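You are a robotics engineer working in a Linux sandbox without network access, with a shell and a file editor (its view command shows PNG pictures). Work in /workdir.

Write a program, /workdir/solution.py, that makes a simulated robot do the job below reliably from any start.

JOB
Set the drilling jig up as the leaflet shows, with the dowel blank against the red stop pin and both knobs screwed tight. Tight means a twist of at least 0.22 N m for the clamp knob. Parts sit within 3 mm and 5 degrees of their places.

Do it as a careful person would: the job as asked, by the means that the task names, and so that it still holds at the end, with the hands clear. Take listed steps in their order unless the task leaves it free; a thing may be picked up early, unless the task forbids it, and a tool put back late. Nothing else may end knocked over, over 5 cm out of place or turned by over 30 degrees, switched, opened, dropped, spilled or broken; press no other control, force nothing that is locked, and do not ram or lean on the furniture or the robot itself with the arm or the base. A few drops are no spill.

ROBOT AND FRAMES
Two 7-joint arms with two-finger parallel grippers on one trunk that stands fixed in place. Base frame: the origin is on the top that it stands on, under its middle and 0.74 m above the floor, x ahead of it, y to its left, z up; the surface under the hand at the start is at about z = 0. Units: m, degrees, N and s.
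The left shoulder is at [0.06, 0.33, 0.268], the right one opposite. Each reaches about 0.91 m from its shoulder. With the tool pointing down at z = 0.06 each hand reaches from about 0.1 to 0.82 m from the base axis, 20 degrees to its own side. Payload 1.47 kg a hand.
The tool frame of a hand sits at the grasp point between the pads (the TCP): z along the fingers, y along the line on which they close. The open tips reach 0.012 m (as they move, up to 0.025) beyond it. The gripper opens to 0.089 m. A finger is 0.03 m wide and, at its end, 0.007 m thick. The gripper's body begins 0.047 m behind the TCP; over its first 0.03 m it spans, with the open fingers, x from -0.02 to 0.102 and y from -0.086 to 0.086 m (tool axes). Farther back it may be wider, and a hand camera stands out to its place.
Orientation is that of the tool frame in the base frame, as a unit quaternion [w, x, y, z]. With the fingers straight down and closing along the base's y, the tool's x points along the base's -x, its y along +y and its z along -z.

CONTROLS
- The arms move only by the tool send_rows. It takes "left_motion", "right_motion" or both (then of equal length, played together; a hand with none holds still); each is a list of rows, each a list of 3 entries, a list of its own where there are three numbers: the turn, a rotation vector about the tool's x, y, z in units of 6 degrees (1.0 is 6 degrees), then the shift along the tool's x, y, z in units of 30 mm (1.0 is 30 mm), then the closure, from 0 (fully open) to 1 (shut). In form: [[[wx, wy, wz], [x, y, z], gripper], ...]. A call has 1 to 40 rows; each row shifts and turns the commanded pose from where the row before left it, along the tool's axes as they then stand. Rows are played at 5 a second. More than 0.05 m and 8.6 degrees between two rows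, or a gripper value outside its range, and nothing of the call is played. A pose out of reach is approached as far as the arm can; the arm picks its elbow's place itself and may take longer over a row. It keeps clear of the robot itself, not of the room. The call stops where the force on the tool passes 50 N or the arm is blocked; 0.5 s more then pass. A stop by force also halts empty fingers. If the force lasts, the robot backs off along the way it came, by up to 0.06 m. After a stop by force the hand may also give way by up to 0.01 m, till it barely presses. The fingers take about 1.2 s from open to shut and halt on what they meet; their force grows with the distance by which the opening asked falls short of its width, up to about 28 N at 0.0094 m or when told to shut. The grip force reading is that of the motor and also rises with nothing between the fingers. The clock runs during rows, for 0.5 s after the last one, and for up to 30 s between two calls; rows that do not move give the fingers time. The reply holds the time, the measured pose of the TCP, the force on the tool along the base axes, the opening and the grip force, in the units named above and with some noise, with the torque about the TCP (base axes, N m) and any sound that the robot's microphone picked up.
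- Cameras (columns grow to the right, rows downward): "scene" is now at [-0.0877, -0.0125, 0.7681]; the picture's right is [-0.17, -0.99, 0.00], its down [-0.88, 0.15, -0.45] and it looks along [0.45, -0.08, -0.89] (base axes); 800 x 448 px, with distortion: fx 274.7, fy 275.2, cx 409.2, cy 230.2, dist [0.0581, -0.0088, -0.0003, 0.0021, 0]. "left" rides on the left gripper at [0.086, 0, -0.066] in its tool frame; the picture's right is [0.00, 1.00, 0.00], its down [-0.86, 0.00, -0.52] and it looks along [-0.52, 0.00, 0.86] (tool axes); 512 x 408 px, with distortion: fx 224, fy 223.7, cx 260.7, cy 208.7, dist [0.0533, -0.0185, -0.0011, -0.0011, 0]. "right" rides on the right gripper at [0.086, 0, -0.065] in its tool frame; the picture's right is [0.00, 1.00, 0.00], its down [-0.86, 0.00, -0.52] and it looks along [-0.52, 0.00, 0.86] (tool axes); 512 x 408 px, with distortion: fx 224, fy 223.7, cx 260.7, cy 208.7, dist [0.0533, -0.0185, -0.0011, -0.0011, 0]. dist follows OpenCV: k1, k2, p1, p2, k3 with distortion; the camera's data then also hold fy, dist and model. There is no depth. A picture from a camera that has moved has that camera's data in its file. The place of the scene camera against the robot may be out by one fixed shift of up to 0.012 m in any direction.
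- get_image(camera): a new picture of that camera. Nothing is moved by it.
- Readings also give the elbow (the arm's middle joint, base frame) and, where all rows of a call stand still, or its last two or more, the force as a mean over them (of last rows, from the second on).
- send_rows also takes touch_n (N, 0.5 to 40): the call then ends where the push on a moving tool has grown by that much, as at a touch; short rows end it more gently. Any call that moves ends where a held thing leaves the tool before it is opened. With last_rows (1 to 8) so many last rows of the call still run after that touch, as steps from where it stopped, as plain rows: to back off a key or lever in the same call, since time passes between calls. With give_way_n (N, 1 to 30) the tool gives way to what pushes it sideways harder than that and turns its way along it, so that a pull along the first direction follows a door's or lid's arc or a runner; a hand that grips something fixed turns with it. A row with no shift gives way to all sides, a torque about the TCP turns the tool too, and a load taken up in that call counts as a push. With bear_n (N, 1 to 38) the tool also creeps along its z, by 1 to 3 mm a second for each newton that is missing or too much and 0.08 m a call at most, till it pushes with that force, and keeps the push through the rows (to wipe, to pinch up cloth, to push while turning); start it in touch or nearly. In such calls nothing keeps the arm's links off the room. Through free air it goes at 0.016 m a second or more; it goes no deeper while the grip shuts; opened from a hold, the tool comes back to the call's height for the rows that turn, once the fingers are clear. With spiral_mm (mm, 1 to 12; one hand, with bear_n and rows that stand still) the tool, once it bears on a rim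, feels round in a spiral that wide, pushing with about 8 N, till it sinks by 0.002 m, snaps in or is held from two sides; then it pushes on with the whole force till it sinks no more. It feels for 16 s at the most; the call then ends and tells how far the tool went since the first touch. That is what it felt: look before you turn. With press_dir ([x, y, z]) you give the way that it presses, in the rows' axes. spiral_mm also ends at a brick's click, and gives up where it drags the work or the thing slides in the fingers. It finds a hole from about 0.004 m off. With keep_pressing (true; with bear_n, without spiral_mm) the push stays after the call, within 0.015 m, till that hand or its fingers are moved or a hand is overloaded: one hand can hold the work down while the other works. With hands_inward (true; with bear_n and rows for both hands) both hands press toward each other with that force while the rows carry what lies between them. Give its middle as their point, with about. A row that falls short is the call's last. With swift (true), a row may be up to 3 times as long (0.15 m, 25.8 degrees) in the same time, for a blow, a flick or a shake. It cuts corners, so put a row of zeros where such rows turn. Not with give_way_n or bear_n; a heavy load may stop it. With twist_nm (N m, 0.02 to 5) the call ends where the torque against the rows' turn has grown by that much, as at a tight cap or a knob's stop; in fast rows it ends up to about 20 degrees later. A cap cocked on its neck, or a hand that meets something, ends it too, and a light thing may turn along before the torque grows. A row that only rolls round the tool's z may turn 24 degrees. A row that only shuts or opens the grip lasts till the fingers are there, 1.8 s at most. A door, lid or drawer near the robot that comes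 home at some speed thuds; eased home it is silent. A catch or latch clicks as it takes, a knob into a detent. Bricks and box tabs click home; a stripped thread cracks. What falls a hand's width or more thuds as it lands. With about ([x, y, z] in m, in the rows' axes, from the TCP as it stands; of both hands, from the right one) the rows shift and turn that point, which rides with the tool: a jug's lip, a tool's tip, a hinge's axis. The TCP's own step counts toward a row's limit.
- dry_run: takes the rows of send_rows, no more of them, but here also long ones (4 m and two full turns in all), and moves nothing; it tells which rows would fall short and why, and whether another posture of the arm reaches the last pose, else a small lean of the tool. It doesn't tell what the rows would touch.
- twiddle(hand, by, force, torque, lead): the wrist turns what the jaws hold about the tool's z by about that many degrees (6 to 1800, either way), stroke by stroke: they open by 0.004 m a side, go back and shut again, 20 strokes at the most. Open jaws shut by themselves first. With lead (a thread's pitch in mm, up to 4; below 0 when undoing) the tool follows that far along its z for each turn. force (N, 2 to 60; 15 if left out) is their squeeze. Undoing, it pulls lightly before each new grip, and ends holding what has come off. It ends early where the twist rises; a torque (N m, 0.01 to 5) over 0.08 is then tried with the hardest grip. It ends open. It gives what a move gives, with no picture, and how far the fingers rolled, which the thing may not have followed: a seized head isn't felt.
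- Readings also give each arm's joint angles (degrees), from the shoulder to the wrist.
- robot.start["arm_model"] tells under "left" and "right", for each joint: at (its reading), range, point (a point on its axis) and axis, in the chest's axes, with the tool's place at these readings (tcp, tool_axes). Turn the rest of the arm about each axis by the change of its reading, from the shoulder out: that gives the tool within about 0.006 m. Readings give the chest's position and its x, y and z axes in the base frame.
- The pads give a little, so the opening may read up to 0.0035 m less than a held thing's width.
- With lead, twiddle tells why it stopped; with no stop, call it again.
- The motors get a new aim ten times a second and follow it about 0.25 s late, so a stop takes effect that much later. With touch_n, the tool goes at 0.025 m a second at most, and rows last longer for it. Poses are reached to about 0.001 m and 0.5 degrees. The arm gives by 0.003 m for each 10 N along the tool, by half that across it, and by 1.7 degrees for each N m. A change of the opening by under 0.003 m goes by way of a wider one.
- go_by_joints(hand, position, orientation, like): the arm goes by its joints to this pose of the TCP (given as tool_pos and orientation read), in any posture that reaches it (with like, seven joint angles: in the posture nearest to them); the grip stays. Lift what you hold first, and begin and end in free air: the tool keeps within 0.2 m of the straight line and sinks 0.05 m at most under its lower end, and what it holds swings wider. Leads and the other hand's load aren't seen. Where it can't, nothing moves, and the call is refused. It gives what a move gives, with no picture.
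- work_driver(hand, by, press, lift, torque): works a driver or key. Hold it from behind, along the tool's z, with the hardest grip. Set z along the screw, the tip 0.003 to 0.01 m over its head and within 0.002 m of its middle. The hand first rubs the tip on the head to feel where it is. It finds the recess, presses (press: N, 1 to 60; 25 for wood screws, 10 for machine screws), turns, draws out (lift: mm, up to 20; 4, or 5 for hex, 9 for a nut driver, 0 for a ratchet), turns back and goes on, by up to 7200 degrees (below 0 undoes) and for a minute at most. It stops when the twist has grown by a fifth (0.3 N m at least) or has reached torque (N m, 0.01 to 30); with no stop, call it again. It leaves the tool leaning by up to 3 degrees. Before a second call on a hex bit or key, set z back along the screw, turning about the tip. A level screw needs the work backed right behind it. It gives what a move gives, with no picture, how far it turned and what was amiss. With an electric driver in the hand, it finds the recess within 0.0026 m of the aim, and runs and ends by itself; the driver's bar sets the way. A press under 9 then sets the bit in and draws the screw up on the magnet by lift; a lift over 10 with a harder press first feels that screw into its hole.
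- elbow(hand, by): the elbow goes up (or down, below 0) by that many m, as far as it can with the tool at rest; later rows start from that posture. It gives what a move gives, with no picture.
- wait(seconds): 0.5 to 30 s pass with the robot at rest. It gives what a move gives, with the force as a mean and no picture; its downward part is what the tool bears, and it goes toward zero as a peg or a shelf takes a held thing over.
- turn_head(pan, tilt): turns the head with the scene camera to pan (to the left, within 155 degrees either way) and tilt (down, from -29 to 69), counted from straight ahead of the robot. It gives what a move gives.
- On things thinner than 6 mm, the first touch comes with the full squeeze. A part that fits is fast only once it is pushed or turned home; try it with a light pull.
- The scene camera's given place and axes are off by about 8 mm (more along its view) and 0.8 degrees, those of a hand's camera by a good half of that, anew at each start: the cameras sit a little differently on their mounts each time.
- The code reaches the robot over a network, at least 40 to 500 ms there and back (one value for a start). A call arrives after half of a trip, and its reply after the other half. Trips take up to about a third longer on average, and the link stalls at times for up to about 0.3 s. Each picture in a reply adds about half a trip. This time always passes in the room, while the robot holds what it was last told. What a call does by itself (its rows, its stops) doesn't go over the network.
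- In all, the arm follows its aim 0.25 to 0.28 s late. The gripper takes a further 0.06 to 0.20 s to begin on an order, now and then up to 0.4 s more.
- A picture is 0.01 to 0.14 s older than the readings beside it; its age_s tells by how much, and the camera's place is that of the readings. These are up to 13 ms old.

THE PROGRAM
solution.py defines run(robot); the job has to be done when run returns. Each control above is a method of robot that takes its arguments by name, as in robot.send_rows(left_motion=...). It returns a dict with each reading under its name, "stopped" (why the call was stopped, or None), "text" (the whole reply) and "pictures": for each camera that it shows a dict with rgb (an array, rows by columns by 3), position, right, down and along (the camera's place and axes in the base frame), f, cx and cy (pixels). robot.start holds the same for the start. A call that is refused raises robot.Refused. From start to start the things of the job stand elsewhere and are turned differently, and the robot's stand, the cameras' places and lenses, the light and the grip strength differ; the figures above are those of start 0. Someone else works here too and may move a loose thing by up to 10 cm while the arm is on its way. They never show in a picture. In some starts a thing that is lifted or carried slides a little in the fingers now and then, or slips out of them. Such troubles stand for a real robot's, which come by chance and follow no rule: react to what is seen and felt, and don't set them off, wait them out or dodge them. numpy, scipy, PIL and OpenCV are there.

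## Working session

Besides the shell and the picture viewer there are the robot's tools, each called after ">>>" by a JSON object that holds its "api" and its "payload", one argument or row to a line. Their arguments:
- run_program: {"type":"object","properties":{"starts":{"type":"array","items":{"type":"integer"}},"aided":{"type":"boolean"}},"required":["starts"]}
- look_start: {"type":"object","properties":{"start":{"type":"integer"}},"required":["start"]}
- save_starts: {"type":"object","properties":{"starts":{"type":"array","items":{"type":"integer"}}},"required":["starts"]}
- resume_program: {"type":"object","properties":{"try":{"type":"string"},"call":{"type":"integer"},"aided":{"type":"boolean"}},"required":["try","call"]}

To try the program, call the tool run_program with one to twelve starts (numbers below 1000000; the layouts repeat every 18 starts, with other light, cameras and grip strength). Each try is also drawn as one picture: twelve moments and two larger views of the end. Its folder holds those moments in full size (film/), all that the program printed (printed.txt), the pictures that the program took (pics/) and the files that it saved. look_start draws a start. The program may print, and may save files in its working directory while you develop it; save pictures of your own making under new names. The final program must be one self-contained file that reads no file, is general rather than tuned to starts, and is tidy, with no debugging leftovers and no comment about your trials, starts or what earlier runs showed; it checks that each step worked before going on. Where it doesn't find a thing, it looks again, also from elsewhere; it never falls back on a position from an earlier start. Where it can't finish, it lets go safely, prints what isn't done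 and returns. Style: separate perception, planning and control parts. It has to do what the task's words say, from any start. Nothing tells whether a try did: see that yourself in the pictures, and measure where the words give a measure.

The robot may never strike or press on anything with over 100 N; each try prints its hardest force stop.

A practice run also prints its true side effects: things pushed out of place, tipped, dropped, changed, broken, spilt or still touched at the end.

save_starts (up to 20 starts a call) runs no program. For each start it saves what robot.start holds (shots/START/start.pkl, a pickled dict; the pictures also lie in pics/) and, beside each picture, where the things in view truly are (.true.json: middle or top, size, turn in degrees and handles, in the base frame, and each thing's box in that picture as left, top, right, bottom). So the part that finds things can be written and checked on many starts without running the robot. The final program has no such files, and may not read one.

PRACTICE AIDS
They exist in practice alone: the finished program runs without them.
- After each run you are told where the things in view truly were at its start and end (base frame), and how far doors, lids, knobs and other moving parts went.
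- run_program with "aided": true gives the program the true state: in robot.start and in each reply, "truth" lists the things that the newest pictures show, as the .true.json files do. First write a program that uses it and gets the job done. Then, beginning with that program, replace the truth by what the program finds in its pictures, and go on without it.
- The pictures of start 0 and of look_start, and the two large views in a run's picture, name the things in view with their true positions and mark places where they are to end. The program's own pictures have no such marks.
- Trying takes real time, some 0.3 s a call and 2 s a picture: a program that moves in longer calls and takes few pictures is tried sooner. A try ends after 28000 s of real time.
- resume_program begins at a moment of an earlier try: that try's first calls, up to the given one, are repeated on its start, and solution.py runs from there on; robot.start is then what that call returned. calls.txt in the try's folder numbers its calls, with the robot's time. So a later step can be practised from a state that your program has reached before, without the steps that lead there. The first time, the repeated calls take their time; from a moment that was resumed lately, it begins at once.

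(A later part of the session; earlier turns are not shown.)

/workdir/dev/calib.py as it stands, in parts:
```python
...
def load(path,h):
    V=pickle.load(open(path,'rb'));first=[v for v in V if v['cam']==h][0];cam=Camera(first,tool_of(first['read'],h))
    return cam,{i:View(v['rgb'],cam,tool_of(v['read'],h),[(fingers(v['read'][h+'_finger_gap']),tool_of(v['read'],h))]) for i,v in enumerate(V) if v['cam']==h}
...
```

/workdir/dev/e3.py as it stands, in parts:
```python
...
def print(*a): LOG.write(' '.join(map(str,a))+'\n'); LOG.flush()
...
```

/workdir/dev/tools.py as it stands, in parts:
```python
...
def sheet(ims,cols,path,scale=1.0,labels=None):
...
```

```bash
cd /workdir && cat dev/shapes_p.py dev/calib.py dev/tools.py dev/c1.py
```

```text
def base_shape(P):
    s=Shape(5)
    pl=rectangle(-P['L'],P['L'],-P['W'],P['W']);s.prism(at_height(pl,0),at_height(pl,P['H']));s.block(pl,0,P['H'])
    s.loop(at_height(rectangle(P['b']-P['bl'],P['b']+P['bl'],-P['bw'],P['bw']),P['H']))
    s.loop(at_height(rectangle(P['c']-P['cl'],P['c']+P['cl'],-P['cw'],P['cw']),P['H']))
    for sx in(1,-1):
        for sy in(1,-1): s.ring(sx*P['sx'],sy*P['sy'],P['sz'],P['sr'],12)
        po=rectangle(P['p']-P['pl'],P['p']+P['pl'],sx*P['py']-P['pw'],sx*P['py']+P['pw'])
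        s.prism(at_height(po,P['H']),at_height(po,P['ph']));s.block(po,P['H'],P['ph'])
        s.rod((P['t'],sx*P['ty'],P['ph']),(P['t'],sx*P['ty'],P['th']-0.5),P['tr']);s.ring(P['t'],sx*P['ty'],P['th'],P['tr2'],12)
    s.ring(P['k'],0,P['kh'],P['kr']);s.ring(P['k'],0,P['kh'],P['ki'],20);s.block(circle(P['kr'],16)+(P['k'],0),P['H'],P['kh'])
    return s
BASE_P=dict(L=147,W=71.5,H=18,b=-46,bl=42.7,bw=25.6,c=107,cl=15.6,cw=25.6,sx=133,sy=57,sz=18.5,sr=4,p=-46,pl=18,py=53,pw=16,ph=61,t=-46,ty=53,th=101,tr=4,tr2=3.5,k=-124,kh=23,kr=11,ki=6.5)
def vee_shape(P):
    s=Shape(3)
    prof=np.array([[-P['w'],0],[P['w'],0],[P['w'],P['h']],[P['v'],P['h']],[0,P['g']],[-P['v'],P['h']],[-P['w'],P['h']]])
    end=lambda x,pr:np.c_[np.full(len(pr),x),pr]
    s.prism(end(-P['l'],prof),end(P['l'],prof));s.loop(end(-P['l'],prof))
    half=np.array([[-2,0],[P['w'],0],[P['w'],P['h']],[P['v'],P['h']],[-2,P['g']-2]])
    for sg in(1,-1): s.solid(end(-P['l'],half*(sg,1)),end(P['l'],half*(sg,1)))
    return s
BACKER_P=dict(l=42,w=25,h=29,v=17.5,g=11.5)
CRADLE_P=dict(l=15,w=25,h=29,v=17.5,g=11.5)
def bridge_shape(P):
    s=Shape(3);a,b,c,d=P['a'],P['b'],P['c'],P['d']
    o=np.array([[a,-b],[a,b],[c,b],[c,d],[-c,d],[-c,b],[-a,b],[-a,-b],[-c,-b],[-c,-d],[c,-d],[c,-b]])
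    s.prism(at_height(o,0),at_height(o,P['h']));s.block(rectangle(-a,a,-b,b),0,P['h']);s.block(rectangle(-c,c,-d,d),0,P['h'])
    for sg in(1,-1): s.ring(sg*P['hx'],0,P['h'],P['hr']);s.ring(0,sg*P['sy'],P['h'],P['sr'],16)
    return s
BRIDGE_P=dict(a=40,b=20,c=18,d=69,h=22,hx=19.5,hr=11,sy=53,sr=4.5)
def knob_shape(P):
    s=Shape(3);a=np.arange(48)*2*np.pi/48
    o=circle(P['r0']+P['r1']*np.cos(6*a)+P['r2']*np.cos(12*a),48)
    s.curve(at_height(o,P['h']));s.ring(0,0,P['h2'],P['ro'],20);s.ring(0,0,P['h2'],P['ri'],16)
    return s
KNOB_P=dict(r0=15.3,r1=1.4,r2=0.1,h=18,h2=18,ro=6.3,ri=4.2)
def bush_shape(P):
    s=Shape(3);s.ring(0,0,P['h']-P['e'],P['R'],36);s.ring(0,0,P['h'],P['ri']);s.rod((0,0,P['n']),(0,0,P['h']-P['e']),P['R']);s.rod((0,0,0),(0,0,P['n']),P['r']);s.ring(0,0,P['n'],P['R'])
    return s
BUSH_P=dict(h=31,e=0.5,R=14,ri=8.5,n=21,r=10.7)
def washer_shape(P):
    s=Shape(3);s.ring(0,0,P['h'],P['R'],36);s.ring(0,0,P['h'],P['r'],20);return s
WASHER_P=dict(h=8,R=13,r=4.6)
def pin_shape(P):
    s=Shape(2);s.rod((0,0,P['a']),(0,0,P['h']-1),P['R']);s.rod((0,0,13),(0,0,P['a']),P['r']);s.ring(0,0,P['h']-1,P['R'],20);s.ring(0,0,P['a'],P['R'],20);return s
PIN_P=dict(a=36,h=58,R=6,r=6)
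import sys;sys.path.insert(0,'dev')
from tools import sheet,pickle
for f in ['src/a_head.py','src/b_shape.py','src/d_view.py','src/e_fit.py','dev/shapes_p.py']: exec(open(f).read())
from scipy.optimize import least_squares
np.set_printoptions(precision=2,suppress=True,linewidth=160)
def tool_of(r,h):
    q=r[h+'_orientation'];return pose(r[h+'_tool_pos'],Rotation.from_quat(q[1:]+q[:1]).as_matrix())
def fingers(gap):
    s=Shape();g=gap*500;tip=25-13*(gap/0.089)**2
    for sg in(1,-1):
        s.block(rectangle(-16,16,*sorted((sg*g,sg*(g+14)))),tip-50,tip);s.block(rectangle(-16,16,*sorted((sg*(g-10),sg*(g+45)))),-90,tip-45)
    return s
def load(path,h):
    V=pickle.load(open(path,'rb'));first=[v for v in V if v['cam']==h][0];cam=Camera(first,tool_of(first['read'],h))
    return cam,{i:View(v['rgb'],cam,tool_of(v['read'],h),[(fingers(v['read'][h+'_finger_gap']),tool_of(v['read'],h))]) for i,v in enumerate(V) if v['cam']==h}
def overlay(v,shape,frame,h=None,scale=3,blockers=()):
    pts,px,n=v.edges(shape,frame,blockers)
    lo=np.maximum(px.min(0)-12,0).astype(int);hi=(px.max(0)+12).astype(int)
    im=v.rgb[lo[1]:hi[1],lo[0]:hi[0]].astype(np.uint8)
    if h: scale=h/max(im.shape[:2])
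    im=cv2.resize(im,None,fx=scale,fy=scale,interpolation=cv2.INTER_CUBIC)
    for p in (px-lo+0.5)*scale-0.5: cv2.circle(im,tuple((p*16).astype(int)),16,(0,255,0),-1,cv2.LINE_AA,4)
    return im
def bundle(items,fn,P,free,poses,cams=(),reaches=(12,8,5,3,2,1.5,1.5),intr=False,quiet=False):
    """items: (view, pose index); poses: list of [x,y,z,yaw] (z fixed)"""
    P=dict(P);poses=np.array(poses,float);m0=[c.mount.copy() for c in cams];i0=[(c.focal.copy(),c.centre.copy()) for c in cams]
    nc=9 if intr else 6
    x=np.r_[[P[k] for k in free],np.zeros(3*len(poses)+nc*len(cams))];x0=x.copy();nf=len(free)
    def unpack(x):
        Q=dict(P);Q.update(zip(free,x[:nf]))
        fr=[upright(p[0]+d[0]*MM,p[1]+d[1]*MM,p[2],p[3]+d[2]*DEG) for p,d in zip(poses,x[nf:nf+3*len(poses)].reshape(-1,3))]
        for c,m,i,d in zip(cams,m0,i0,x[nf+3*len(poses):].reshape(-1,nc)):
            c.mount=m@nudge(np.r_[d[:3]*MM,d[3:6]*DEG])
            if intr: c.focal=i[0]+d[6];c.centre=i[1]+d[7:]
        return Q,fr
    counts=[];pos=[0];rec=[True]
    def along(self,start,end):
        L=np.linalg.norm(np.subtract(end,start))
        if rec[0]: counts.append(max(2,round(L/self.spacing)))
        n=counts[pos[0]];pos[0]+=1;m=min(1.5/L,0.4)
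        return start+np.linspace(m,1-m,n)[:,None]*np.subtract(end,start)
    old=Shape._along;Shape._along=along;fn(P);rec[0]=False
    def mk(Q): pos[0]=0;return fn(Q)
    def allpts(s,v,f):
        so=s.solids;s.solids=[];r=s.edges(carry(inverse(f),v.eye[:3,3]));s.solids=so;return r
    for k,reach in enumerate(reaches):
        Q,fr=unpack(x);s=mk(Q);obs=[]
        for v,j in items:
            pts,px,n=v.edges(s,fr[j]);A=allpts(s,v,fr[j])[0]
            idx=np.array([np.argmin(np.abs(A-p).sum(1)) for p in pts],int)
            off,w=v.nearest_edges(px,n,reach);obs.append((idx,px+off[:,None]*n,n,w))
        stiff=np.r_[np.full(nf,300 if reach>5 else 0.3),np.full(len(x)-nf,0.03)]
        def res(x):
            Q,fr=unpack(x);s=mk(Q)
            return np.concatenate([np.sum((v.pixels(carry(fr[j],allpts(s,v,fr[j])[0][idx]))-t)*n,1)*w for (v,j),(idx,t,n,w) in zip(items,obs)]+[(x-x0)*stiff])
        sol=least_squares(res,x,loss='cauchy',f_scale=reach/5,max_nfev=8,diff_step=None,x_scale=1.0);x=sol.x
    Q,fr=unpack(x);Shape._along=old
    r=sol.fun[:-len(x)];w=np.concatenate([o[3] for o in obs])
    if not quiet:
        print('median |r|',np.median(np.abs(r[w>0.5])).round(3),'good',np.mean((w>0.5)&(np.abs(r)<0.7)).round(2),{k:round(float(Q[k]),2) for k in free})
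        print(' poses',[(np.r_[f[:3,3]*1000,yaw_of(f)/DEG]).round(1).tolist() for f in fr],'cams',x[nf+3*len(poses):])
    return Q,fr
import cv2, numpy as np, pickle, glob
def sheet(ims,cols,path,scale=1.0,labels=None):
    out=[]
    for i,im in enumerate(ims):
        im=np.ascontiguousarray(im[...,::-1])
        if scale!=1: im=cv2.resize(im,None,fx=scale,fy=scale,interpolation=cv2.INTER_CUBIC if scale>1 else cv2.INTER_AREA)
        else: im=im.copy()
        if labels is not None: cv2.putText(im,str(labels[i]),(4,16),0,0.5,(255,0,255),1,cv2.LINE_AA)
        out.append(im)
    h=max(o.shape[0] for o in out);w=max(o.shape[1] for o in out)
    out=[cv2.copyMakeBorder(o,0,h-o.shape[0],0,w-o.shape[1],cv2.BORDER_CONSTANT) for o in out]
    while len(out)%cols: out.append(np.zeros_like(out[0]))
    cv2.imwrite(path,np.vstack([np.hstack(out[i:i+cols]) for i in range(0,len(out),cols)]))
def proj(pic,X):
    Rc=np.c_[pic['right'],pic['down'],pic['along']]
    c=(X-pic['position'])@Rc
    z=np.maximum(c[...,2],1e-3);x=c[...,0]/z;y=c[...,1]/z
    k1,k2,p1,p2,_=pic['dist'];r2=np.minimum(x*x+y*y,3.5);g=1+k1*r2+k2*r2*r2
    u=pic['f']*(x*g+2*p1*x*y+p2*(r2+2*x*x))+pic['cx'];v=pic['fy']*(y*g+p1*(r2+2*y*y)+2*p2*x*y)+pic['cy']
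    return np.stack([u,v],-1)
def ortho(pic,x0,x1,y0,y1,res,z=0,grid=None):
    xs=np.arange(x1,x0,-res);ys=np.arange(y1,y0,-res)
    X=np.stack(np.broadcast_arrays(xs[:,None],ys[None,:],z),-1)
    uv=proj(pic,X).astype(np.float32)
    im=cv2.remap(pic['rgb'],uv[...,0],uv[...,1],cv2.INTER_CUBIC)
    if grid:
        for x in np.arange(np.ceil(x0/grid),x1/grid)*grid:
            r=int(round((x1-x)/res));im[r:r+1,::4]=(0,0,255);cv2.putText(im,f'{x:.2f}',(0,r),0,0.35,(255,0,0),1)
        for y in np.arange(np.ceil(y0/grid),y1/grid)*grid:
            c=int(round((y1-y)/res));im[::4,c:c+1]=(0,0,255);cv2.putText(im,f'{y:.2f}',(c,10),0,0.35,(255,0,0),1)
    return im
def plane(pic,o,eu,ev,u0,u1,v0,v1,res,grid=0.01,lab=2,gain=1.0):
    us=np.arange(u0,u1,res);vs=np.arange(v1,v0,-res)
    X=np.array(o)+us[None,:,None]*np.array(eu)+vs[:,None,None]*np.array(ev)
    uv=proj(pic,X).astype(np.float32)
    im=cv2.remap(pic['rgb'],uv[...,0],uv[...,1],cv2.INTER_CUBIC)
    im=(255*(im/255.)**gain).astype(np.uint8)
    for k in range(int(np.ceil(v0/grid)),int(v1/grid)+1):
        r=int(round((v1-k*grid)/res));im[r:r+1,::3]=(0,80,255)
        if k%lab==0: cv2.putText(im,f'{k*grid*1000:.0f}',(0,r+4),0,0.4,(255,0,0),1)
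    for k in range(int(np.ceil(u0/grid)),int(u1/grid)+1):
        c=int(round((k*grid-u0)/res));im[::3,c:c+1]=(0,80,255)
        if k%lab==0: cv2.putText(im,f'{k*grid*1000:.0f}',(c-8,10),0,0.4,(255,0,0),1)
    return im
exec(open('dev/calib.py').read())
import time
c8,V8=load('runs/004_start8/views.pkl','right')
cr,VR=load('runs/003_start12/views.pkl','right');cl,VL=load('runs/003_start12/views.pkl','left')
S=base_shape(BASE_P)
def handeye(views,guess):
    seen=[]
    for v in views:
        c=search(v,S,[guess@upright(yaw=a*DEG) for a in (-2,0,2)],0.021,0.003)
        f,sc=max((refine(v,S,f,[0.005]*3+[0.01]*3,reaches=(6,4,3,2,1.5)) for f in c),key=lambda t:t[1]);seen.append(inverse(v.eye)@f);print(round(sc,2),end=' ')
    pts=S.corners[::5]
    def res(x): return np.concatenate([(carry(v.eye@nudge(x[:6])@s,pts)-carry(guess@upright(x[6],x[7],0,x[8]),pts)).ravel() for v,s in zip(views,seen)])*1000
    sol=least_squares(res,np.zeros(9),loss='soft_l1');print(sol.x[:3]*1000,sol.x[3:6]/DEG,np.std(sol.fun))
    views[0].camera.mount=views[0].camera.mount@nudge(sol.x[:6]);return guess@upright(sol.x[6],sol.x[7],0,sol.x[8])
t=time.time()
f8=handeye([V8[i] for i in range(1,11)],upright(0.337,-0.13,0,-np.pi/2));print(time.time()-t)
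fr=handeye([VR[i] for i in range(12,20)],upright(0.297,-0.03,0,-np.pi/2))
fl=handeye([VL[i] for i in range(8,12)],upright(0.297,-0.03,0,-np.pi/2))
items=[(V8[i],0) for i in range(1,11)]+[(VR[i],1) for i in range(12,20)]+[(VL[i],2) for i in range(8,12)]
Q,fr=bundle(items,base_shape,BASE_P,list(BASE_P),[[f[0,3],f[1,3],0,yaw_of(f)] for f in (f8,fr,fl)],[c8,cr,cl],reaches=(3,2,2,1.5,1.5))
pickle.dump((Q,fr,c8.mount,cr.mount,cl.mount),open('tmp/c1.pkl','wb'))
sheet([overlay(V8[i],base_shape(Q),fr[0],h=760)[:450] for i in (2,7)],2,'tmp/a.png')
Q,fr=bundle(items,base_shape,Q,list(BASE_P),[[f[0,3],f[1,3],0,yaw_of(f)] for f in fr],[c8,cr,cl],reaches=(1.5,1.5),intr=True)
```

```bash
cd /workdir && cat solution.py; cat shots/0/pics/*scene.true.json | head -150; ls shots/0/pics; cat dev/c2.py dev/c3.py
```

```text
import numpy as np, cv2, pickle, time
from scipy.spatial.transform import Rotation as Rot

def quat_R(q): return Rot.from_quat([q[1],q[2],q[3],q[0]]).as_matrix()
def R_quat(R):
    q=Rot.from_matrix(R).as_quat(); return [float(q[3]),float(q[0]),float(q[1]),float(q[2])]
DOWN=np.diag([-1.,1.,-1.])
def down(yaw=0,pitch=0):
    return Rot.from_euler('z',yaw,degrees=True).as_matrix()@Rot.from_euler('y',-pitch,degrees=True).as_matrix()@DOWN

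class Arm:
    def __init__(s,robot,hand,state):
        s.robot=robot; s.hand=hand; s.st=state; s.grip=0.0
    @property
    def p(s): return np.array(s.st['r'][s.hand+'_tool_pos'])
    @property
    def R(s): return quat_R(s.st['r'][s.hand+'_orientation'])
    def rows(s,p,R,step=0.04,ang=8,grip=None,p0=None,R0=None):
        p0=s.p if p0 is None else p0; R0=s.R if R0 is None else R0
        g=s.grip if grip is None else grip
        rv=Rot.from_matrix(R0.T@R).as_rotvec()
        n=max(1,int(np.ceil(max(np.linalg.norm(p-p0)/step,np.degrees(np.linalg.norm(rv))/ang))))
        out=[];Rc=R0
        for i in range(n):
            out.append([list(np.degrees(rv)/n/6),list(Rc.T@(p-p0)/n/0.03),g])
            Rc=Rc@Rot.from_rotvec(rv/n).as_matrix()
        return out
    def send(s,rows,**k):
        r=s.robot.send_rows(**{s.hand+'_motion':rows},**k); s.st['r']=r; s.grip=rows[-1][2]; return r
    def move(s,p,R=None,step=0.04,ang=8,grip=None,**k):
        R=s.R if R is None else R
        p=np.array(p,float)
        r=s.send(s.rows(p,R,step,ang,grip),**k)
        print(s.hand,'move',np.round(p,4),'err',np.round((s.p-p)*1000,1),'ang',round(np.degrees(Rot.from_matrix(R.T@s.R).magnitude()),2),'stopped',r['stopped'],'t',r['time_s'],'J',r[s.hand+'_joint angles'],'pics',list(r.get('pictures',{})))
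        return r

class Rec:
    def __init__(s,robot,st): s.robot=robot; s.st=st; s.items=[]
    def shot(s,cam,tag=''):
        r=s.robot.get_image(camera=cam)
        d=dict(r['pictures'][cam]); d['cam']=cam; d['tag']=tag; d['truth']=r.get('truth')
        d['read']={k:v for k,v in s.st['r'].items() if k not in('pictures','truth','text')}
        s.items.append(d); return d
    def save(s,name='views.pkl'): pickle.dump(s.items,open(name,'wb'))
def settle(arm,n=2): arm.send([[[0,0,0],[0,0,0],arm.grip]]*n)
def hover(arm,target,dist,yaw,pitch):
    R=down(yaw,pitch)
    p=np.array(target)-R@np.array([0,0,dist])
    r=arm.move(p,R); settle(arm); return r

def rot_y(a):
    c,s,o,z=np.cos(a),np.sin(a),np.ones_like(a),np.zeros_like(a)
    return np.stack([c,z,s,z,o,z,-s,z,c],-1).reshape(np.shape(a)+(3,3))
def rot_z(a):
    c,s,o,z=np.cos(a),np.sin(a),np.ones_like(a),np.zeros_like(a)
    return np.stack([c,-s,z,s,c,z,z,z,o],-1).reshape(np.shape(a)+(3,3))
def wrap(a): return (a+np.pi)%(2*np.pi)-np.pi
class Kin:
    def __init__(s,model,chest):
        R=np.eye(3);t=np.zeros(3);pts=[];axs=[]
        for a,p,at in zip(np.array(model['axis']),np.array(model['point']),model['at']):
            pts.append(R@p+t);axs.append(R@a)
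            Ri=Rot.from_rotvec(-a/np.linalg.norm(a)*np.radians(at)).as_matrix()
            t=t+R@(p-Ri@p);R=R@Ri
        s.sign=np.sign(np.sum(axs,axis=1))
        s.S=pts[0]+chest
        f=np.array([1,0,1.])
        s.a=(pts[3]-pts[0])*f; s.b=(pts[5]-pts[3])*f; s.c=(R@model['tcp']+t-pts[5])*f
        s.R0=np.round(R@np.array(model['tool_axes']).T)
        s.lim=np.radians(model['range'])
    def fk(s,q):
        q=np.asarray(q)*s.sign
        R2=rot_z(q[...,0])@rot_y(q[...,1]);R3=R2@rot_z(q[...,2]);R4=R3@rot_y(q[...,3]);R6=R4@rot_z(q[...,4])@rot_y(q[...,5])
        E=s.S+R3@s.a;W=E+R4@s.b
        return W+R6@s.c,R6@rot_z(q[...,6])@s.R0,E,W
    def ik(s,p,R,q7):
        R6=R@s.R0.T@rot_z(-q7*s.sign[6]); d=p-R6@s.c-s.S; L=np.linalg.norm(d,axis=-1)
        la,lb=np.linalg.norm(s.a),np.linalg.norm(s.b)
        cs=(L*L-la*la-lb*lb)/(2*la*lb); ok=np.abs(cs)<1
        q4=np.arccos(np.clip(cs,-1,1))+np.arctan2(s.a[0],s.a[2])-np.arctan2(s.b[0],s.b[2])
        v=s.a+rot_y(q4)@s.b; u=d/L[:,None]
        ref=rot_z(np.arctan2(d[:,1],d[:,0]))@rot_y(np.arccos(u[:,2])-np.arctan2(v[:,0],v[:,2]))
        f=(ref@rot_y(q4))[...,2]; n=R6[...,1]
        C=np.sum(f*u,-1)*np.sum(u*n,-1);A=np.sum(f*n,-1)-C;B=np.sum(np.cross(u,f)*n,-1)
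        h=np.hypot(A,B)+1e-12; ok&=np.abs(C)<h
        out=[]
        for sw in (1,-1):
            psi=np.arctan2(B,A)+sw*np.arccos(np.clip(-C/h,-1,1))
            R3=Rot.from_rotvec(u*psi[:,None]).as_matrix()@ref
            M=(R3@rot_y(q4)).swapaxes(-1,-2)@R6
            q5=np.arctan2(-M[:,0,1],M[:,1,1]);q6=np.arctan2(-M[:,2,0],M[:,2,2])
            for sh in (1,-1):
                q=np.stack([np.arctan2(sh*R3[:,1,2],sh*R3[:,0,2]),sh*np.arccos(np.clip(R3[:,2,2],-1,1)),np.arctan2(sh*R3[:,2,1],-sh*R3[:,2,0]),q4,q5,q6,q7*s.sign[6]],-1)*s.sign
                out.append(q[ok&np.all((q>s.lim[:,0])&(q<s.lim[:,1]),-1)])
        return np.vstack(out)
    def planar_q7(s,p,R):
        az=np.arctan2(*(p-s.S)[1::-1]); n=np.array([-np.sin(az),np.cos(az),0])@R@s.R0.T
        return np.arctan2(n[0],n[1])*s.sign[6]
    def postures(s,p,R,step=5):
        return s.ik(p,R,wrap(s.planar_q7(p,R)+np.radians(np.arange(0,360,step))))
LOG=open('log.txt','w')
def print(*a): LOG.write(' '.join(map(str,a))+'\n'); LOG.flush()
def run(robot):
    st={'r':robot.start}
    L=Arm(robot,'left',st); A=Arm(robot,'right',st); rec=Rec(robot,st)
    K={h:Kin(robot.start['arm_model'][h],np.array(robot.start['chest position'])) for h in ('left','right')}
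    def go(arm,p,R):
        k=K[arm.hand];p=np.array(p,float);Q=k.postures(p,R);q0=np.radians(st['r'][arm.hand+'_joint angles'])
        _,_,E,W=k.fk(Q)
        margin=np.minimum(Q-k.lim[:,0],k.lim[:,1]-Q)
        cost=-10*E[:,2]+0.05*np.abs(Q-q0).sum(1)+0.1*np.abs(Q[:,2])+0.1*np.abs(Q[:,4])+10*np.maximum(0,np.radians([15,10,15,4,20,10,15])-margin).sum(1)+50*np.maximum(0,-0.42-E[:,1])
        q=Q[np.argmin(cost)]
        t=st['r']['time_s']
        try: r=robot.go_by_joints(hand=arm.hand,position=list(p),orientation=R_quat(R),like=list(np.degrees(q)))
        except robot.Refused as e: print('REFUSED',e,np.degrees(q).round(0)); return
        st['r']=r
        print('go',p.round(3),np.degrees(q).round(0),np.round(r[arm.hand+'_joint angles']),'err',((arm.p-p)*1000).round(1),r['stopped'],round(r['time_s']-t,1),[l for l in r['text'].split('\n') if l.split(':')[0] not in r])
        settle(arm)
    def hov(arm,tg,d,yaw,pitch):
        R=down(yaw,pitch); go(arm,np.array(tg)-R@np.array([0,0,d]),R)
    go(L,[0.33,0.30,0.30],down(-90))
    go(A,[0.36,-0.25,0.30],down(-90)); rec.shot('right','survey')
    c=[0.34,-0.13,0.02]
    for yaw,pitch,d,tg in [(180,0,0.22,c),(180,0,0.13,[0.33,-0.07,0.02]),(-90,0,0.13,[0.34,-0.1,0.02]),(-45,0,0.16,c),(90,0,0.16,[0.34,-0.2,0.02]),(135,0,0.14,c),(-90,30,0.14,[0.34,-0.1,0.05]),(0,30,0.14,[0.34,-0.1,0.05]),(0,0,0.2,c),(-90,-20,0.2,c)]:
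        hov(A,tg,d,yaw,pitch); rec.shot('right','base')
    for tag,tg in [('pin',[0.451,-0.383,0.04]),('knob',[0.419,-0.448,0.009]),('bush',[0.224,-0.219,0.016])]:
        go(A,[tg[0],tg[1],0.2],down(-90))
        for yaw,pitch,d in [(-90,0,0.06),(-30,0,0.05),(-60,25,0.06)]:
            if tag=='bush': yaw-=90; d+=0.02
            if tag=='bush' and pitch: pitch=10
            hov(A,tg,d,yaw,pitch); rec.shot('right',tag)
        A.move(A.p+[0,0,0.1])
    for tag,tg,yaws in [('washer',[0.19,-0.346,0.004],(180,-130)),('cradle',[0.177,-0.403,0.015],(172,-160))]:
        for yaw in yaws:
            go(A,[tg[0],tg[1],0.16],down(yaw))
            A.move([tg[0],tg[1],0.06],down(yaw),step=0.02); settle(A); rec.shot('right',tag)
            A.move([tg[0],tg[1],0.16],down(yaw),step=0.02)
    go(A,[0.3,-0.3,0.25],down(180))
    go(A,[0.33,0.0,0.2],down(-90))
    go(L,[0.33,0.27,0.2],down(-90,59))
    for g in (0,0.4,0.66,0.87,1):
        A.send([[[0,0,0],[0,0,0],g]]*3); print(g,st['r']['right_finger_gap'],st['r']['right_grasp_force']); rec.shot('left','grip'); rec.shot('right','fingers')
    go(A,[0.33,0.0,0.2],down(180))
    for g in (0.66,0):
        A.send([[[0,0,0],[0,0,0],g]]*3); rec.shot('left','grip')
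    rec.save()
{"time_s": 0.0, "things": [{"name": "grooved backer", "centre": [0.433, 0.155, 0.015], "size": [0.084, 0.05, 0.029], "yaw": -115.0, "tilt": 0, "foot_top_z": [0.0, 0.029], "box": [314, 185, 346, 209]}, {"name": "tail cradle", "centre": [0.166, -0.227, 0.015], "size": [0.03, 0.05, 0.029], "yaw": -18.0, "tilt": 0, "foot_top_z": [0.0, 0.029], "box": [459, 249, 478, 264]}, {"name": "stop pin", "centre": [0.374, -0.29, 0.033], "size": [0.012, 0.012, 0.058], "yaw": -76.0, "tilt": 0, "foot_top_z": [0.004, 0.062], "box": [468, 184, 475, 195]}, {"name": "dowel blank", "centre": [0.46, -0.082, 0.028], "size": [0.254, 0.032, 0.032], "yaw": -86.0, "tilt": 0, "foot_top_z": [0.012, 0.044], "box": [363, 166, 441, 190]}, {"name": "guide bridge", "centre": [0.202, 0.164, 0.011], "size": [0.08, 0.138, 0.022], "yaw": 138.0, "tilt": 0, "foot_top_z": [0.0, 0.022], "box": [307, 248, 354, 285]}, {"name": "drill bushing", "centre": [0.274, -0.253, 0.016], "size": [0.028, 0.028, 0.031], "yaw": -91.0, "tilt": 0, "foot_top_z": [0.0, 0.031], "box": [463, 216, 473, 228]}, {"name": "thick washer", "centre": [0.373, -0.42, 0.004], "size": [0.026, 0.026, 0.008], "yaw": 119.0, "tilt": 0, "foot_top_z": [0.0, 0.008], "box": [504, 187, 513, 194]}, {"name": "drill bushing", "centre": [0.287, -0.358, 0.016], "size": [0.028, 0.028, 0.031], "yaw": -66.0, "tilt": 0, "foot_top_z": [0.0, 0.031], "box": [494, 207, 504, 219]}, {"name": "thick washer", "centre": [0.11, -0.22, 0.004], "size": [0.026, 0.026, 0.008], "yaw": 28.0, "tilt": 0, "foot_top_z": [0.0, 0.008], "box": [465, 272, 475, 281]}, {"name": "clamp knob", "centre": [0.459, -0.424, 0.009], "size": [0.034, 0.034, 0.018], "yaw": 98.0, "tilt": 0, "foot_top_z": [0.0, 0.018], "box": [497, 163, 507, 173]}, {"name": "clamp knob", "centre": [0.47, -0.332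, 0.009], "size": [0.034, 0.034, 0.018], "yaw": -157.0, "tilt": 0, "foot_top_z": [0.0, 0.018], "box": [469, 164, 480, 174]}, {"name": "drilling jig leaflet", "centre": [0.606, -0.083, 0.133], "size": [0.42, 0.193, 0.265], "yaw": -90.0, "tilt": 0, "foot_top_z": [0.0, 0.265], "box": [314, 59, 464, 179]}, {"name": "single dowel rest", "centre": [0.46, -0.082, 0.009], "size": [0.174, 0.046, 0.017], "yaw": -86.0, "tilt": 0, "foot_top_z": [0.0, 0.017], "box": [377, 178, 430, 194]}, {"name": "pin stand", "centre": [0.374, -0.29, 0.008], "size": [0.04, 0.04, 0.016], "yaw": -76.0, "tilt": 0, "foot_top_z": [0.0, 0.016], "box": [461, 188, 479, 203]}, {"name": "thumb nut", "centre": [0.44, 0.322, 0.009], "size": [0.029, 0.029, 0.018], "yaw": -90.0, "tilt": 0, "foot_top_z": [0.0, 0.018], "box": [272, 198, 283, 208]}]}000_left.json
000_left.png
000_left.true.json
000_right.json
000_right.png
000_right.true.json
000_scene.json
000_scene.png
000_scene.true.json
exec(open('dev/calib.py').read())
c8,V8=load('runs/004_start8/views.pkl','right')
cr,VR=load('runs/003_start12/views.pkl','right');cl,VL=load('runs/003_start12/views.pkl','left')
Q,fr,c8.mount,cr.mount,cl.mount=pickle.load(open('tmp/c1.pkl','rb'))
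ims=[]
def do(name,fn,P,views,p,fix=(),show=(0,-1)):
    print(name)
    Q,fr=bundle([(v,0) for v in views],fn,P,[k for k in P if k not in fix],[[p[0],p[1],p[2],p[3]*DEG]],reaches=(3,2.5,2,1.5,1.5))
    ims.extend(overlay(views[i],fn(Q),fr[0],h=380) for i in show)
do('backer',vee_shape,BACKER_P,[VL[i] for i in range(4)]+[VR[13]],(0.346,0.218,0,-4),show=(1,3))
do('cradle',vee_shape,CRADLE_P,[V8[i] for i in (17,19,20,21,22,23)],(0.177,-0.403,0,172),show=(2,))
do('bridge',bridge_shape,BRIDGE_P,[VL[i] for i in (4,5,6,7)],(0.186,0.214,0,-4),show=(1,))
do('bridge8',bridge_shape,BRIDGE_P,[V8[i] for i in (1,2,6,25,27)],(0.127,-0.114,0,116),show=())
do('knob',knob_shape,KNOB_P,[V8[i] for i in (11,12,13,14,15,16)],(0.419,-0.448,0,145),show=(3,5))
do('bush',bush_shape,BUSH_P,[V8[i] for i in (1,3,6,17,18,19)],(0.224,-0.219,0,0),show=(4,5))
do('washer',washer_shape,WASHER_P,[V8[i] for i in (1,6,17,18,19,21)],(0.164,-0.222,0,0),show=(4,))
do('pin',pin_shape,PIN_P,[V8[i] for i in (11,12,13,14,15)],(0.451,-0.383,0.004,0),show=(0,2))
sheet(ims,4,'tmp/a.png')
exec(open('dev/calib.py').read());exec(open('src/g_kin.py').read())
import re
s=pickle.load(open('shots/12/start.pkl','rb'));m=ArmModel(s['arm_model']['right'],np.array(s['chest position']))
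for f in ('runs/003_start12/printed.txt','runs/004_start8/log.txt'):
  out=[]
  for l in open(f):
    k=re.search(r'J (\[.*?\])',l)
    if k and l.startswith('right') and 'outside' in l:
        C,R=m.balls(np.array(eval(k.group(1)))*DEG,hand_balls(0.089));y=C[:,1]-R;out.append((int(y.argmin()),round(float(y.min()),3)))
  print(out)
for i in range(18):
    s=pickle.load(open(f'shots/{i}/start.pkl','rb'));m=ArmModel(s['arm_model']['right'],np.array(s['chest position']))
    q=np.array(s['right_joint angles'])*DEG
    C,R=m.balls(q,hand_balls(0.089));y=C[:,1]-R;print(i,int(y.argmin()),y.min().round(3),np.abs(m.postures(m.tool(q),1*DEG)-q).sum(1).min().round(3),end=' | ')
m=ArmModel(s['arm_model']['left'],np.array(s['chest position']));q=np.array(s['left_joint angles'])*DEG;print(np.abs(m.postures(m.tool(q),1*DEG)-q).sum(1).min())
```

View /workdir/start0/pics/000_scene.png

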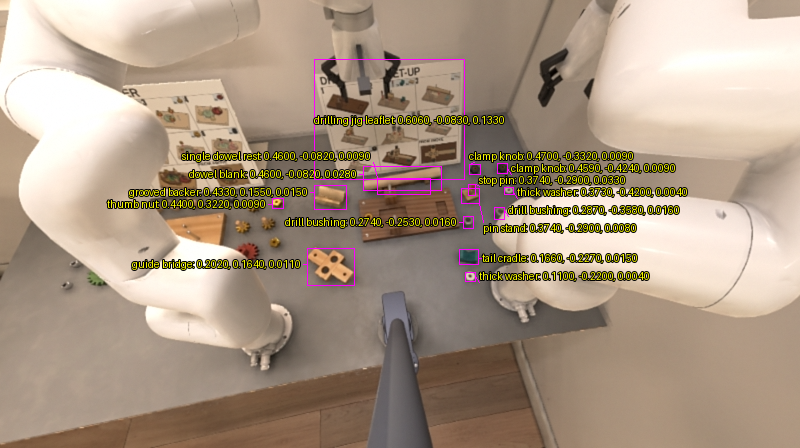

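View /workdir/tmp/scenes0.png

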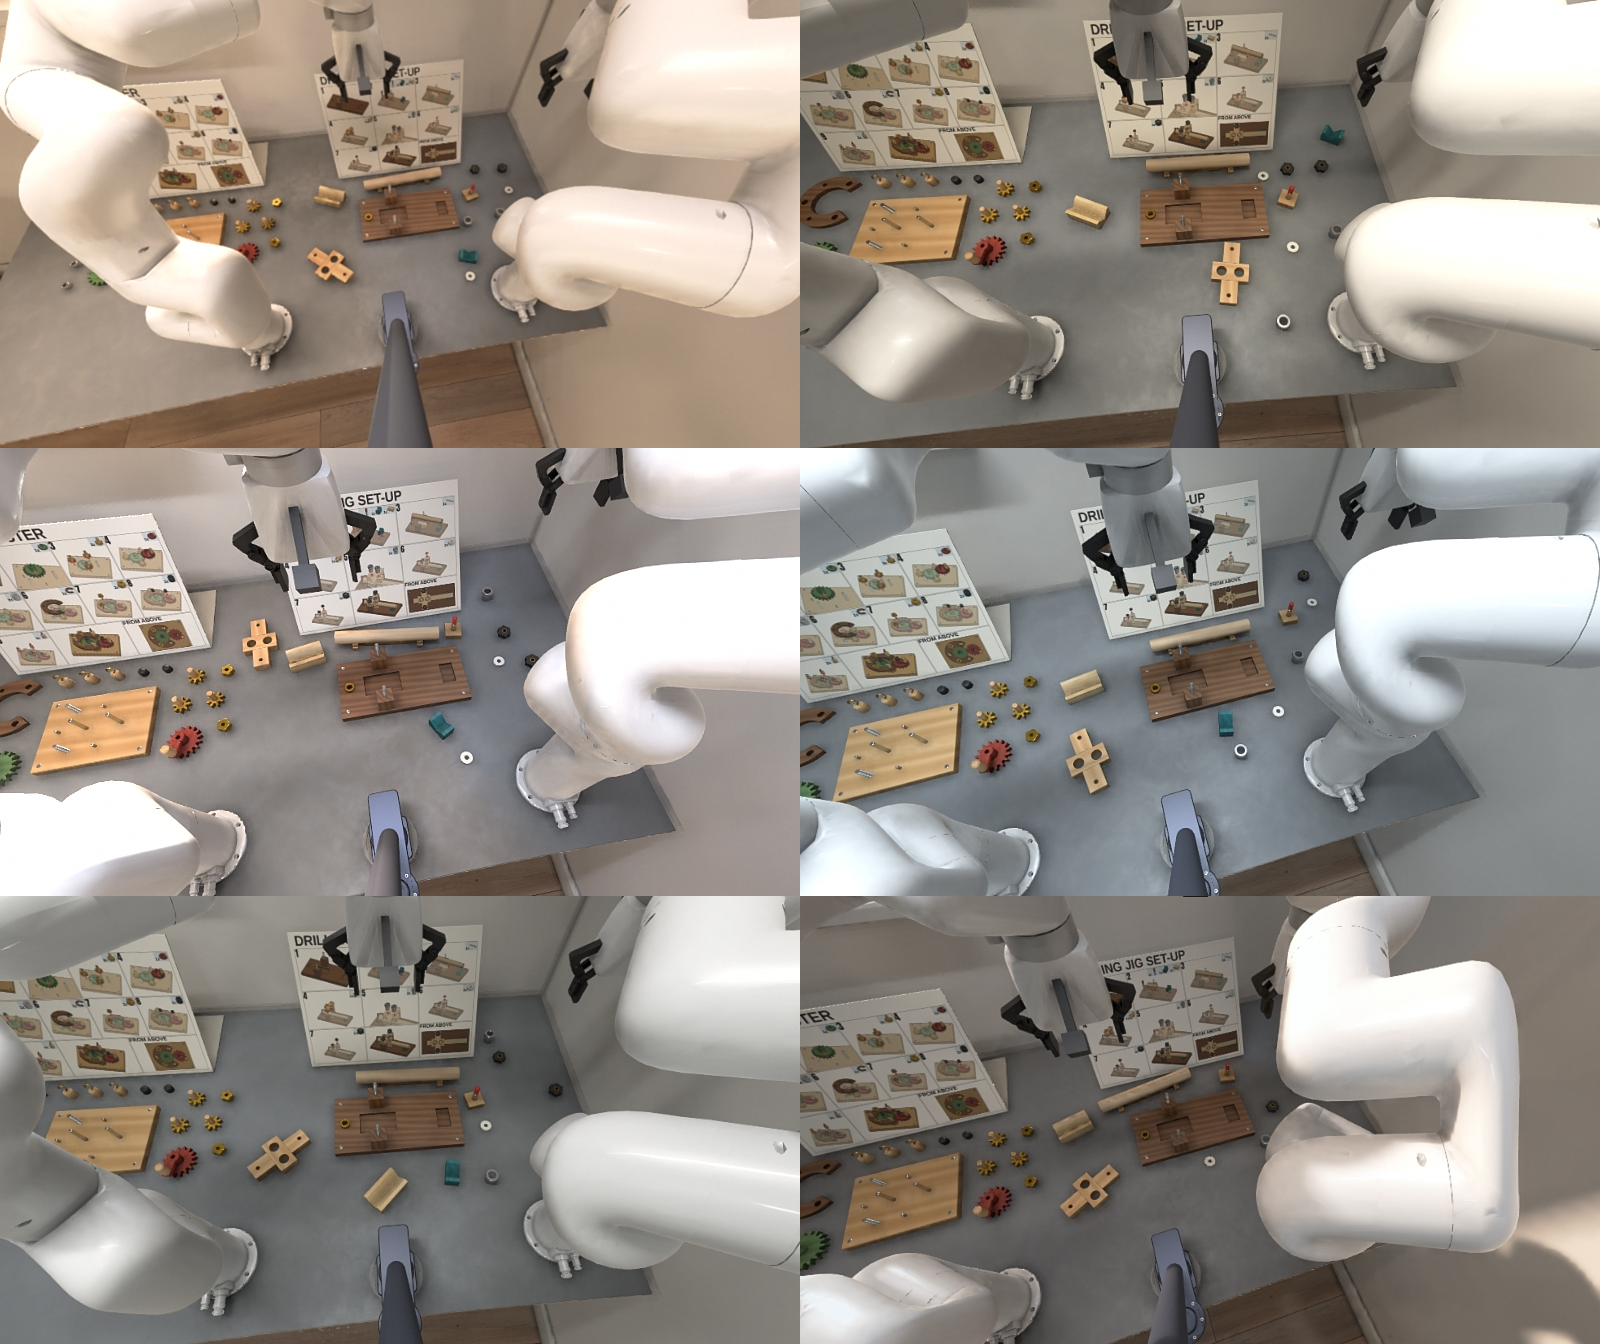

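```bash
cd /workdir && cat > tmp/t.py <<'E'
import sys;sys.path.insert(0,'dev')
from tools import *
import json
S=[pickle.load(open(f'shots/{i}/start.pkl','rb')) for i in range(18)]
sheet([s['pictures']['right']['rgb'] for s in S],6,'tmp/a.png',0.6,list(range(18)))
sheet([s['pictures']['left']['rgb'] for s in S],6,'tmp/b.png',0.6,list(range(18)))
for i,s in enumerate(S):
    T={}
    for c in ('scene','left','right'):
        for t in json.load(open(f'shots/{i}/pics/000_{c}.true.json'))['things']: T[(t['name'],tuple(t['centre']))]=t
    print(i,'L',np.round(s['left_tool_pos'],2),'R',np.round(s['right_tool_pos'],2),s['head pan, tilt'],[ (n[:8],c[:2],T[n,c]['yaw']) for n,c in T if 'leaflet' in n or n=='dowel blank'])
print(S[0].keys(), S[0]['pictures']['scene'].keys())
E
python3 tmp/t.py
```

```text
0 L [ 0.51 -0.01  0.31] R [ 0.35 -0.41  0.37] [-9.8, 63.0] [('dowel bl', (0.46, -0.082), -86.0), ('drilling', (0.606, -0.083), -90.0)]
1 L [0.39 0.03 0.33] R [ 0.39 -0.37  0.29] [-4.7, 63.2] [('dowel bl', (0.47, -0.027), -90.0), ('drilling', (0.611, -0.015), -91.0)]
2 L [0.32 0.03 0.39] R [ 0.44 -0.4   0.35] [-10.4, 60.6] [('dowel bl', (0.46, -0.064), -98.0), ('drilling', (0.614, -0.058), -90.0)]
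3 L [ 0.32 -0.05  0.38] R [ 0.4  -0.47  0.31] [-16.4, 60.3] [('dowel bl', (0.45, -0.148), -90.0), ('drilling', (0.61, -0.135), -91.0)]
4 L [ 0.39 -0.02  0.37] R [ 0.37 -0.38  0.34] [-6.1, 61.4] [('dowel bl', (0.455, -0.064), -92.0), ('drilling', (0.613, -0.035), -90.0)]
5 L [0.32 0.03 0.39] R [ 0.36 -0.34  0.33] [-17.2, 60.6] [('dowel bl', (0.467, -0.04), -80.0), ('drilling', (0.617, -0.132), -90.0)]
6 L [0.32 0.05 0.38] R [ 0.33 -0.21  0.37] [4.4, 60.1] [('dowel bl', (0.471, -0.01), -94.0), ('drilling', (0.617, -0.032), -90.0)]
7 L [ 0.32 -0.05  0.38] R [ 0.37 -0.44  0.36] [-18.5, 60.3] [('dowel bl', (0.45, -0.153), -88.0), ('drilling', (0.617, -0.132), -90.0)]
8 L [ 0.32 -0.05  0.37] R [ 0.39 -0.51  0.3 ] [-24.5, 63.1] [('dowel bl', (0.448, -0.153), -89.0), ('drilling', (0.617, -0.132), -90.0)]
9 L [0.46 0.02 0.38] R [ 0.4  -0.4   0.39] [-15.5, 66.6] [('dowel bl', (0.465, 0.013), -94.0), ('drilling', (0.617, -0.032), -90.0)]
10 L [0.38 0.09 0.35] R [ 0.45 -0.4   0.31] [-4.7, 62.9] [('dowel bl', (0.468, -0.002), -91.0), ('drilling', (0.617, -0.032), -90.0)]
11 L [0.39 0.07 0.32] R [ 0.34 -0.2   0.38] [3.8, 62.5] [('dowel bl', (0.467, -0.01), -89.0), ('drilling', (0.617, -0.032), -90.0)]
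12 L [0.38 0.09 0.3 ] R [ 0.4  -0.24  0.31] [-11.9, 64.0] [('dowel bl', (0.421, -0.049), -88.0), ('drilling', (0.567, -0.032), -90.0)]
13 L [ 0.32 -0.05  0.39] R [ 0.07 -0.62  0.3 ] [-31.0, 62.5] [('dowel bl', (0.356, -0.341), -89.0)]
14 L [0.39 0.07 0.29] R [ 0.38 -0.26  0.34] [-15.7, 62.9] [('dowel bl', (0.465, -0.018), -95.0), ('drilling', (0.613, -0.028), -90.0)]
15 L [0.32 0.03 0.38] R [ 0.48 -0.37  0.29] [-15.2, 59.6] [('dowel bl', (0.464, -0.093), -95.0), ('drilling', (0.617, -0.082), -90.0)]
16 L [0.46 0.03 0.32] R [ 0.36 -0.36  0.38] [0.4, 62.2] [('dowel bl', (0.471, -0.023), -91.0), ('drilling', (0.614, -0.023), -91.0)]
17 L [ 0.46 -0.03  0.36] R [ 0.45 -0.41  0.28] [-15.5, 60.9] [('dowel bl', (0.478, -0.083), -92.0), ('drilling', (0.617, -0.132), -90.0)]
dict_keys(['stopped', 'text', 'time_s', 'left_tool_pos', 'left_orientation', 'left_wrist_force', 'left_ft_torque', 'left_finger_gap', 'left_grasp_force', 'left_joint angles', 'left_elbow', 'right_tool_pos', 'right_orientation', 'right_wrist_force', 'right_ft_torque', 'right_finger_gap', 'right_grasp_force', 'right_joint angles', 'right_elbow', 'chest position', 'chest axes', 'head pan, tilt', 'pictures', 'arm_model']) dict_keys(['position', 'right', 'down', 'along', 'f', 'cx', 'cy', 'fy', 'dist', 'model', 'age_s', 'rgb'])
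```

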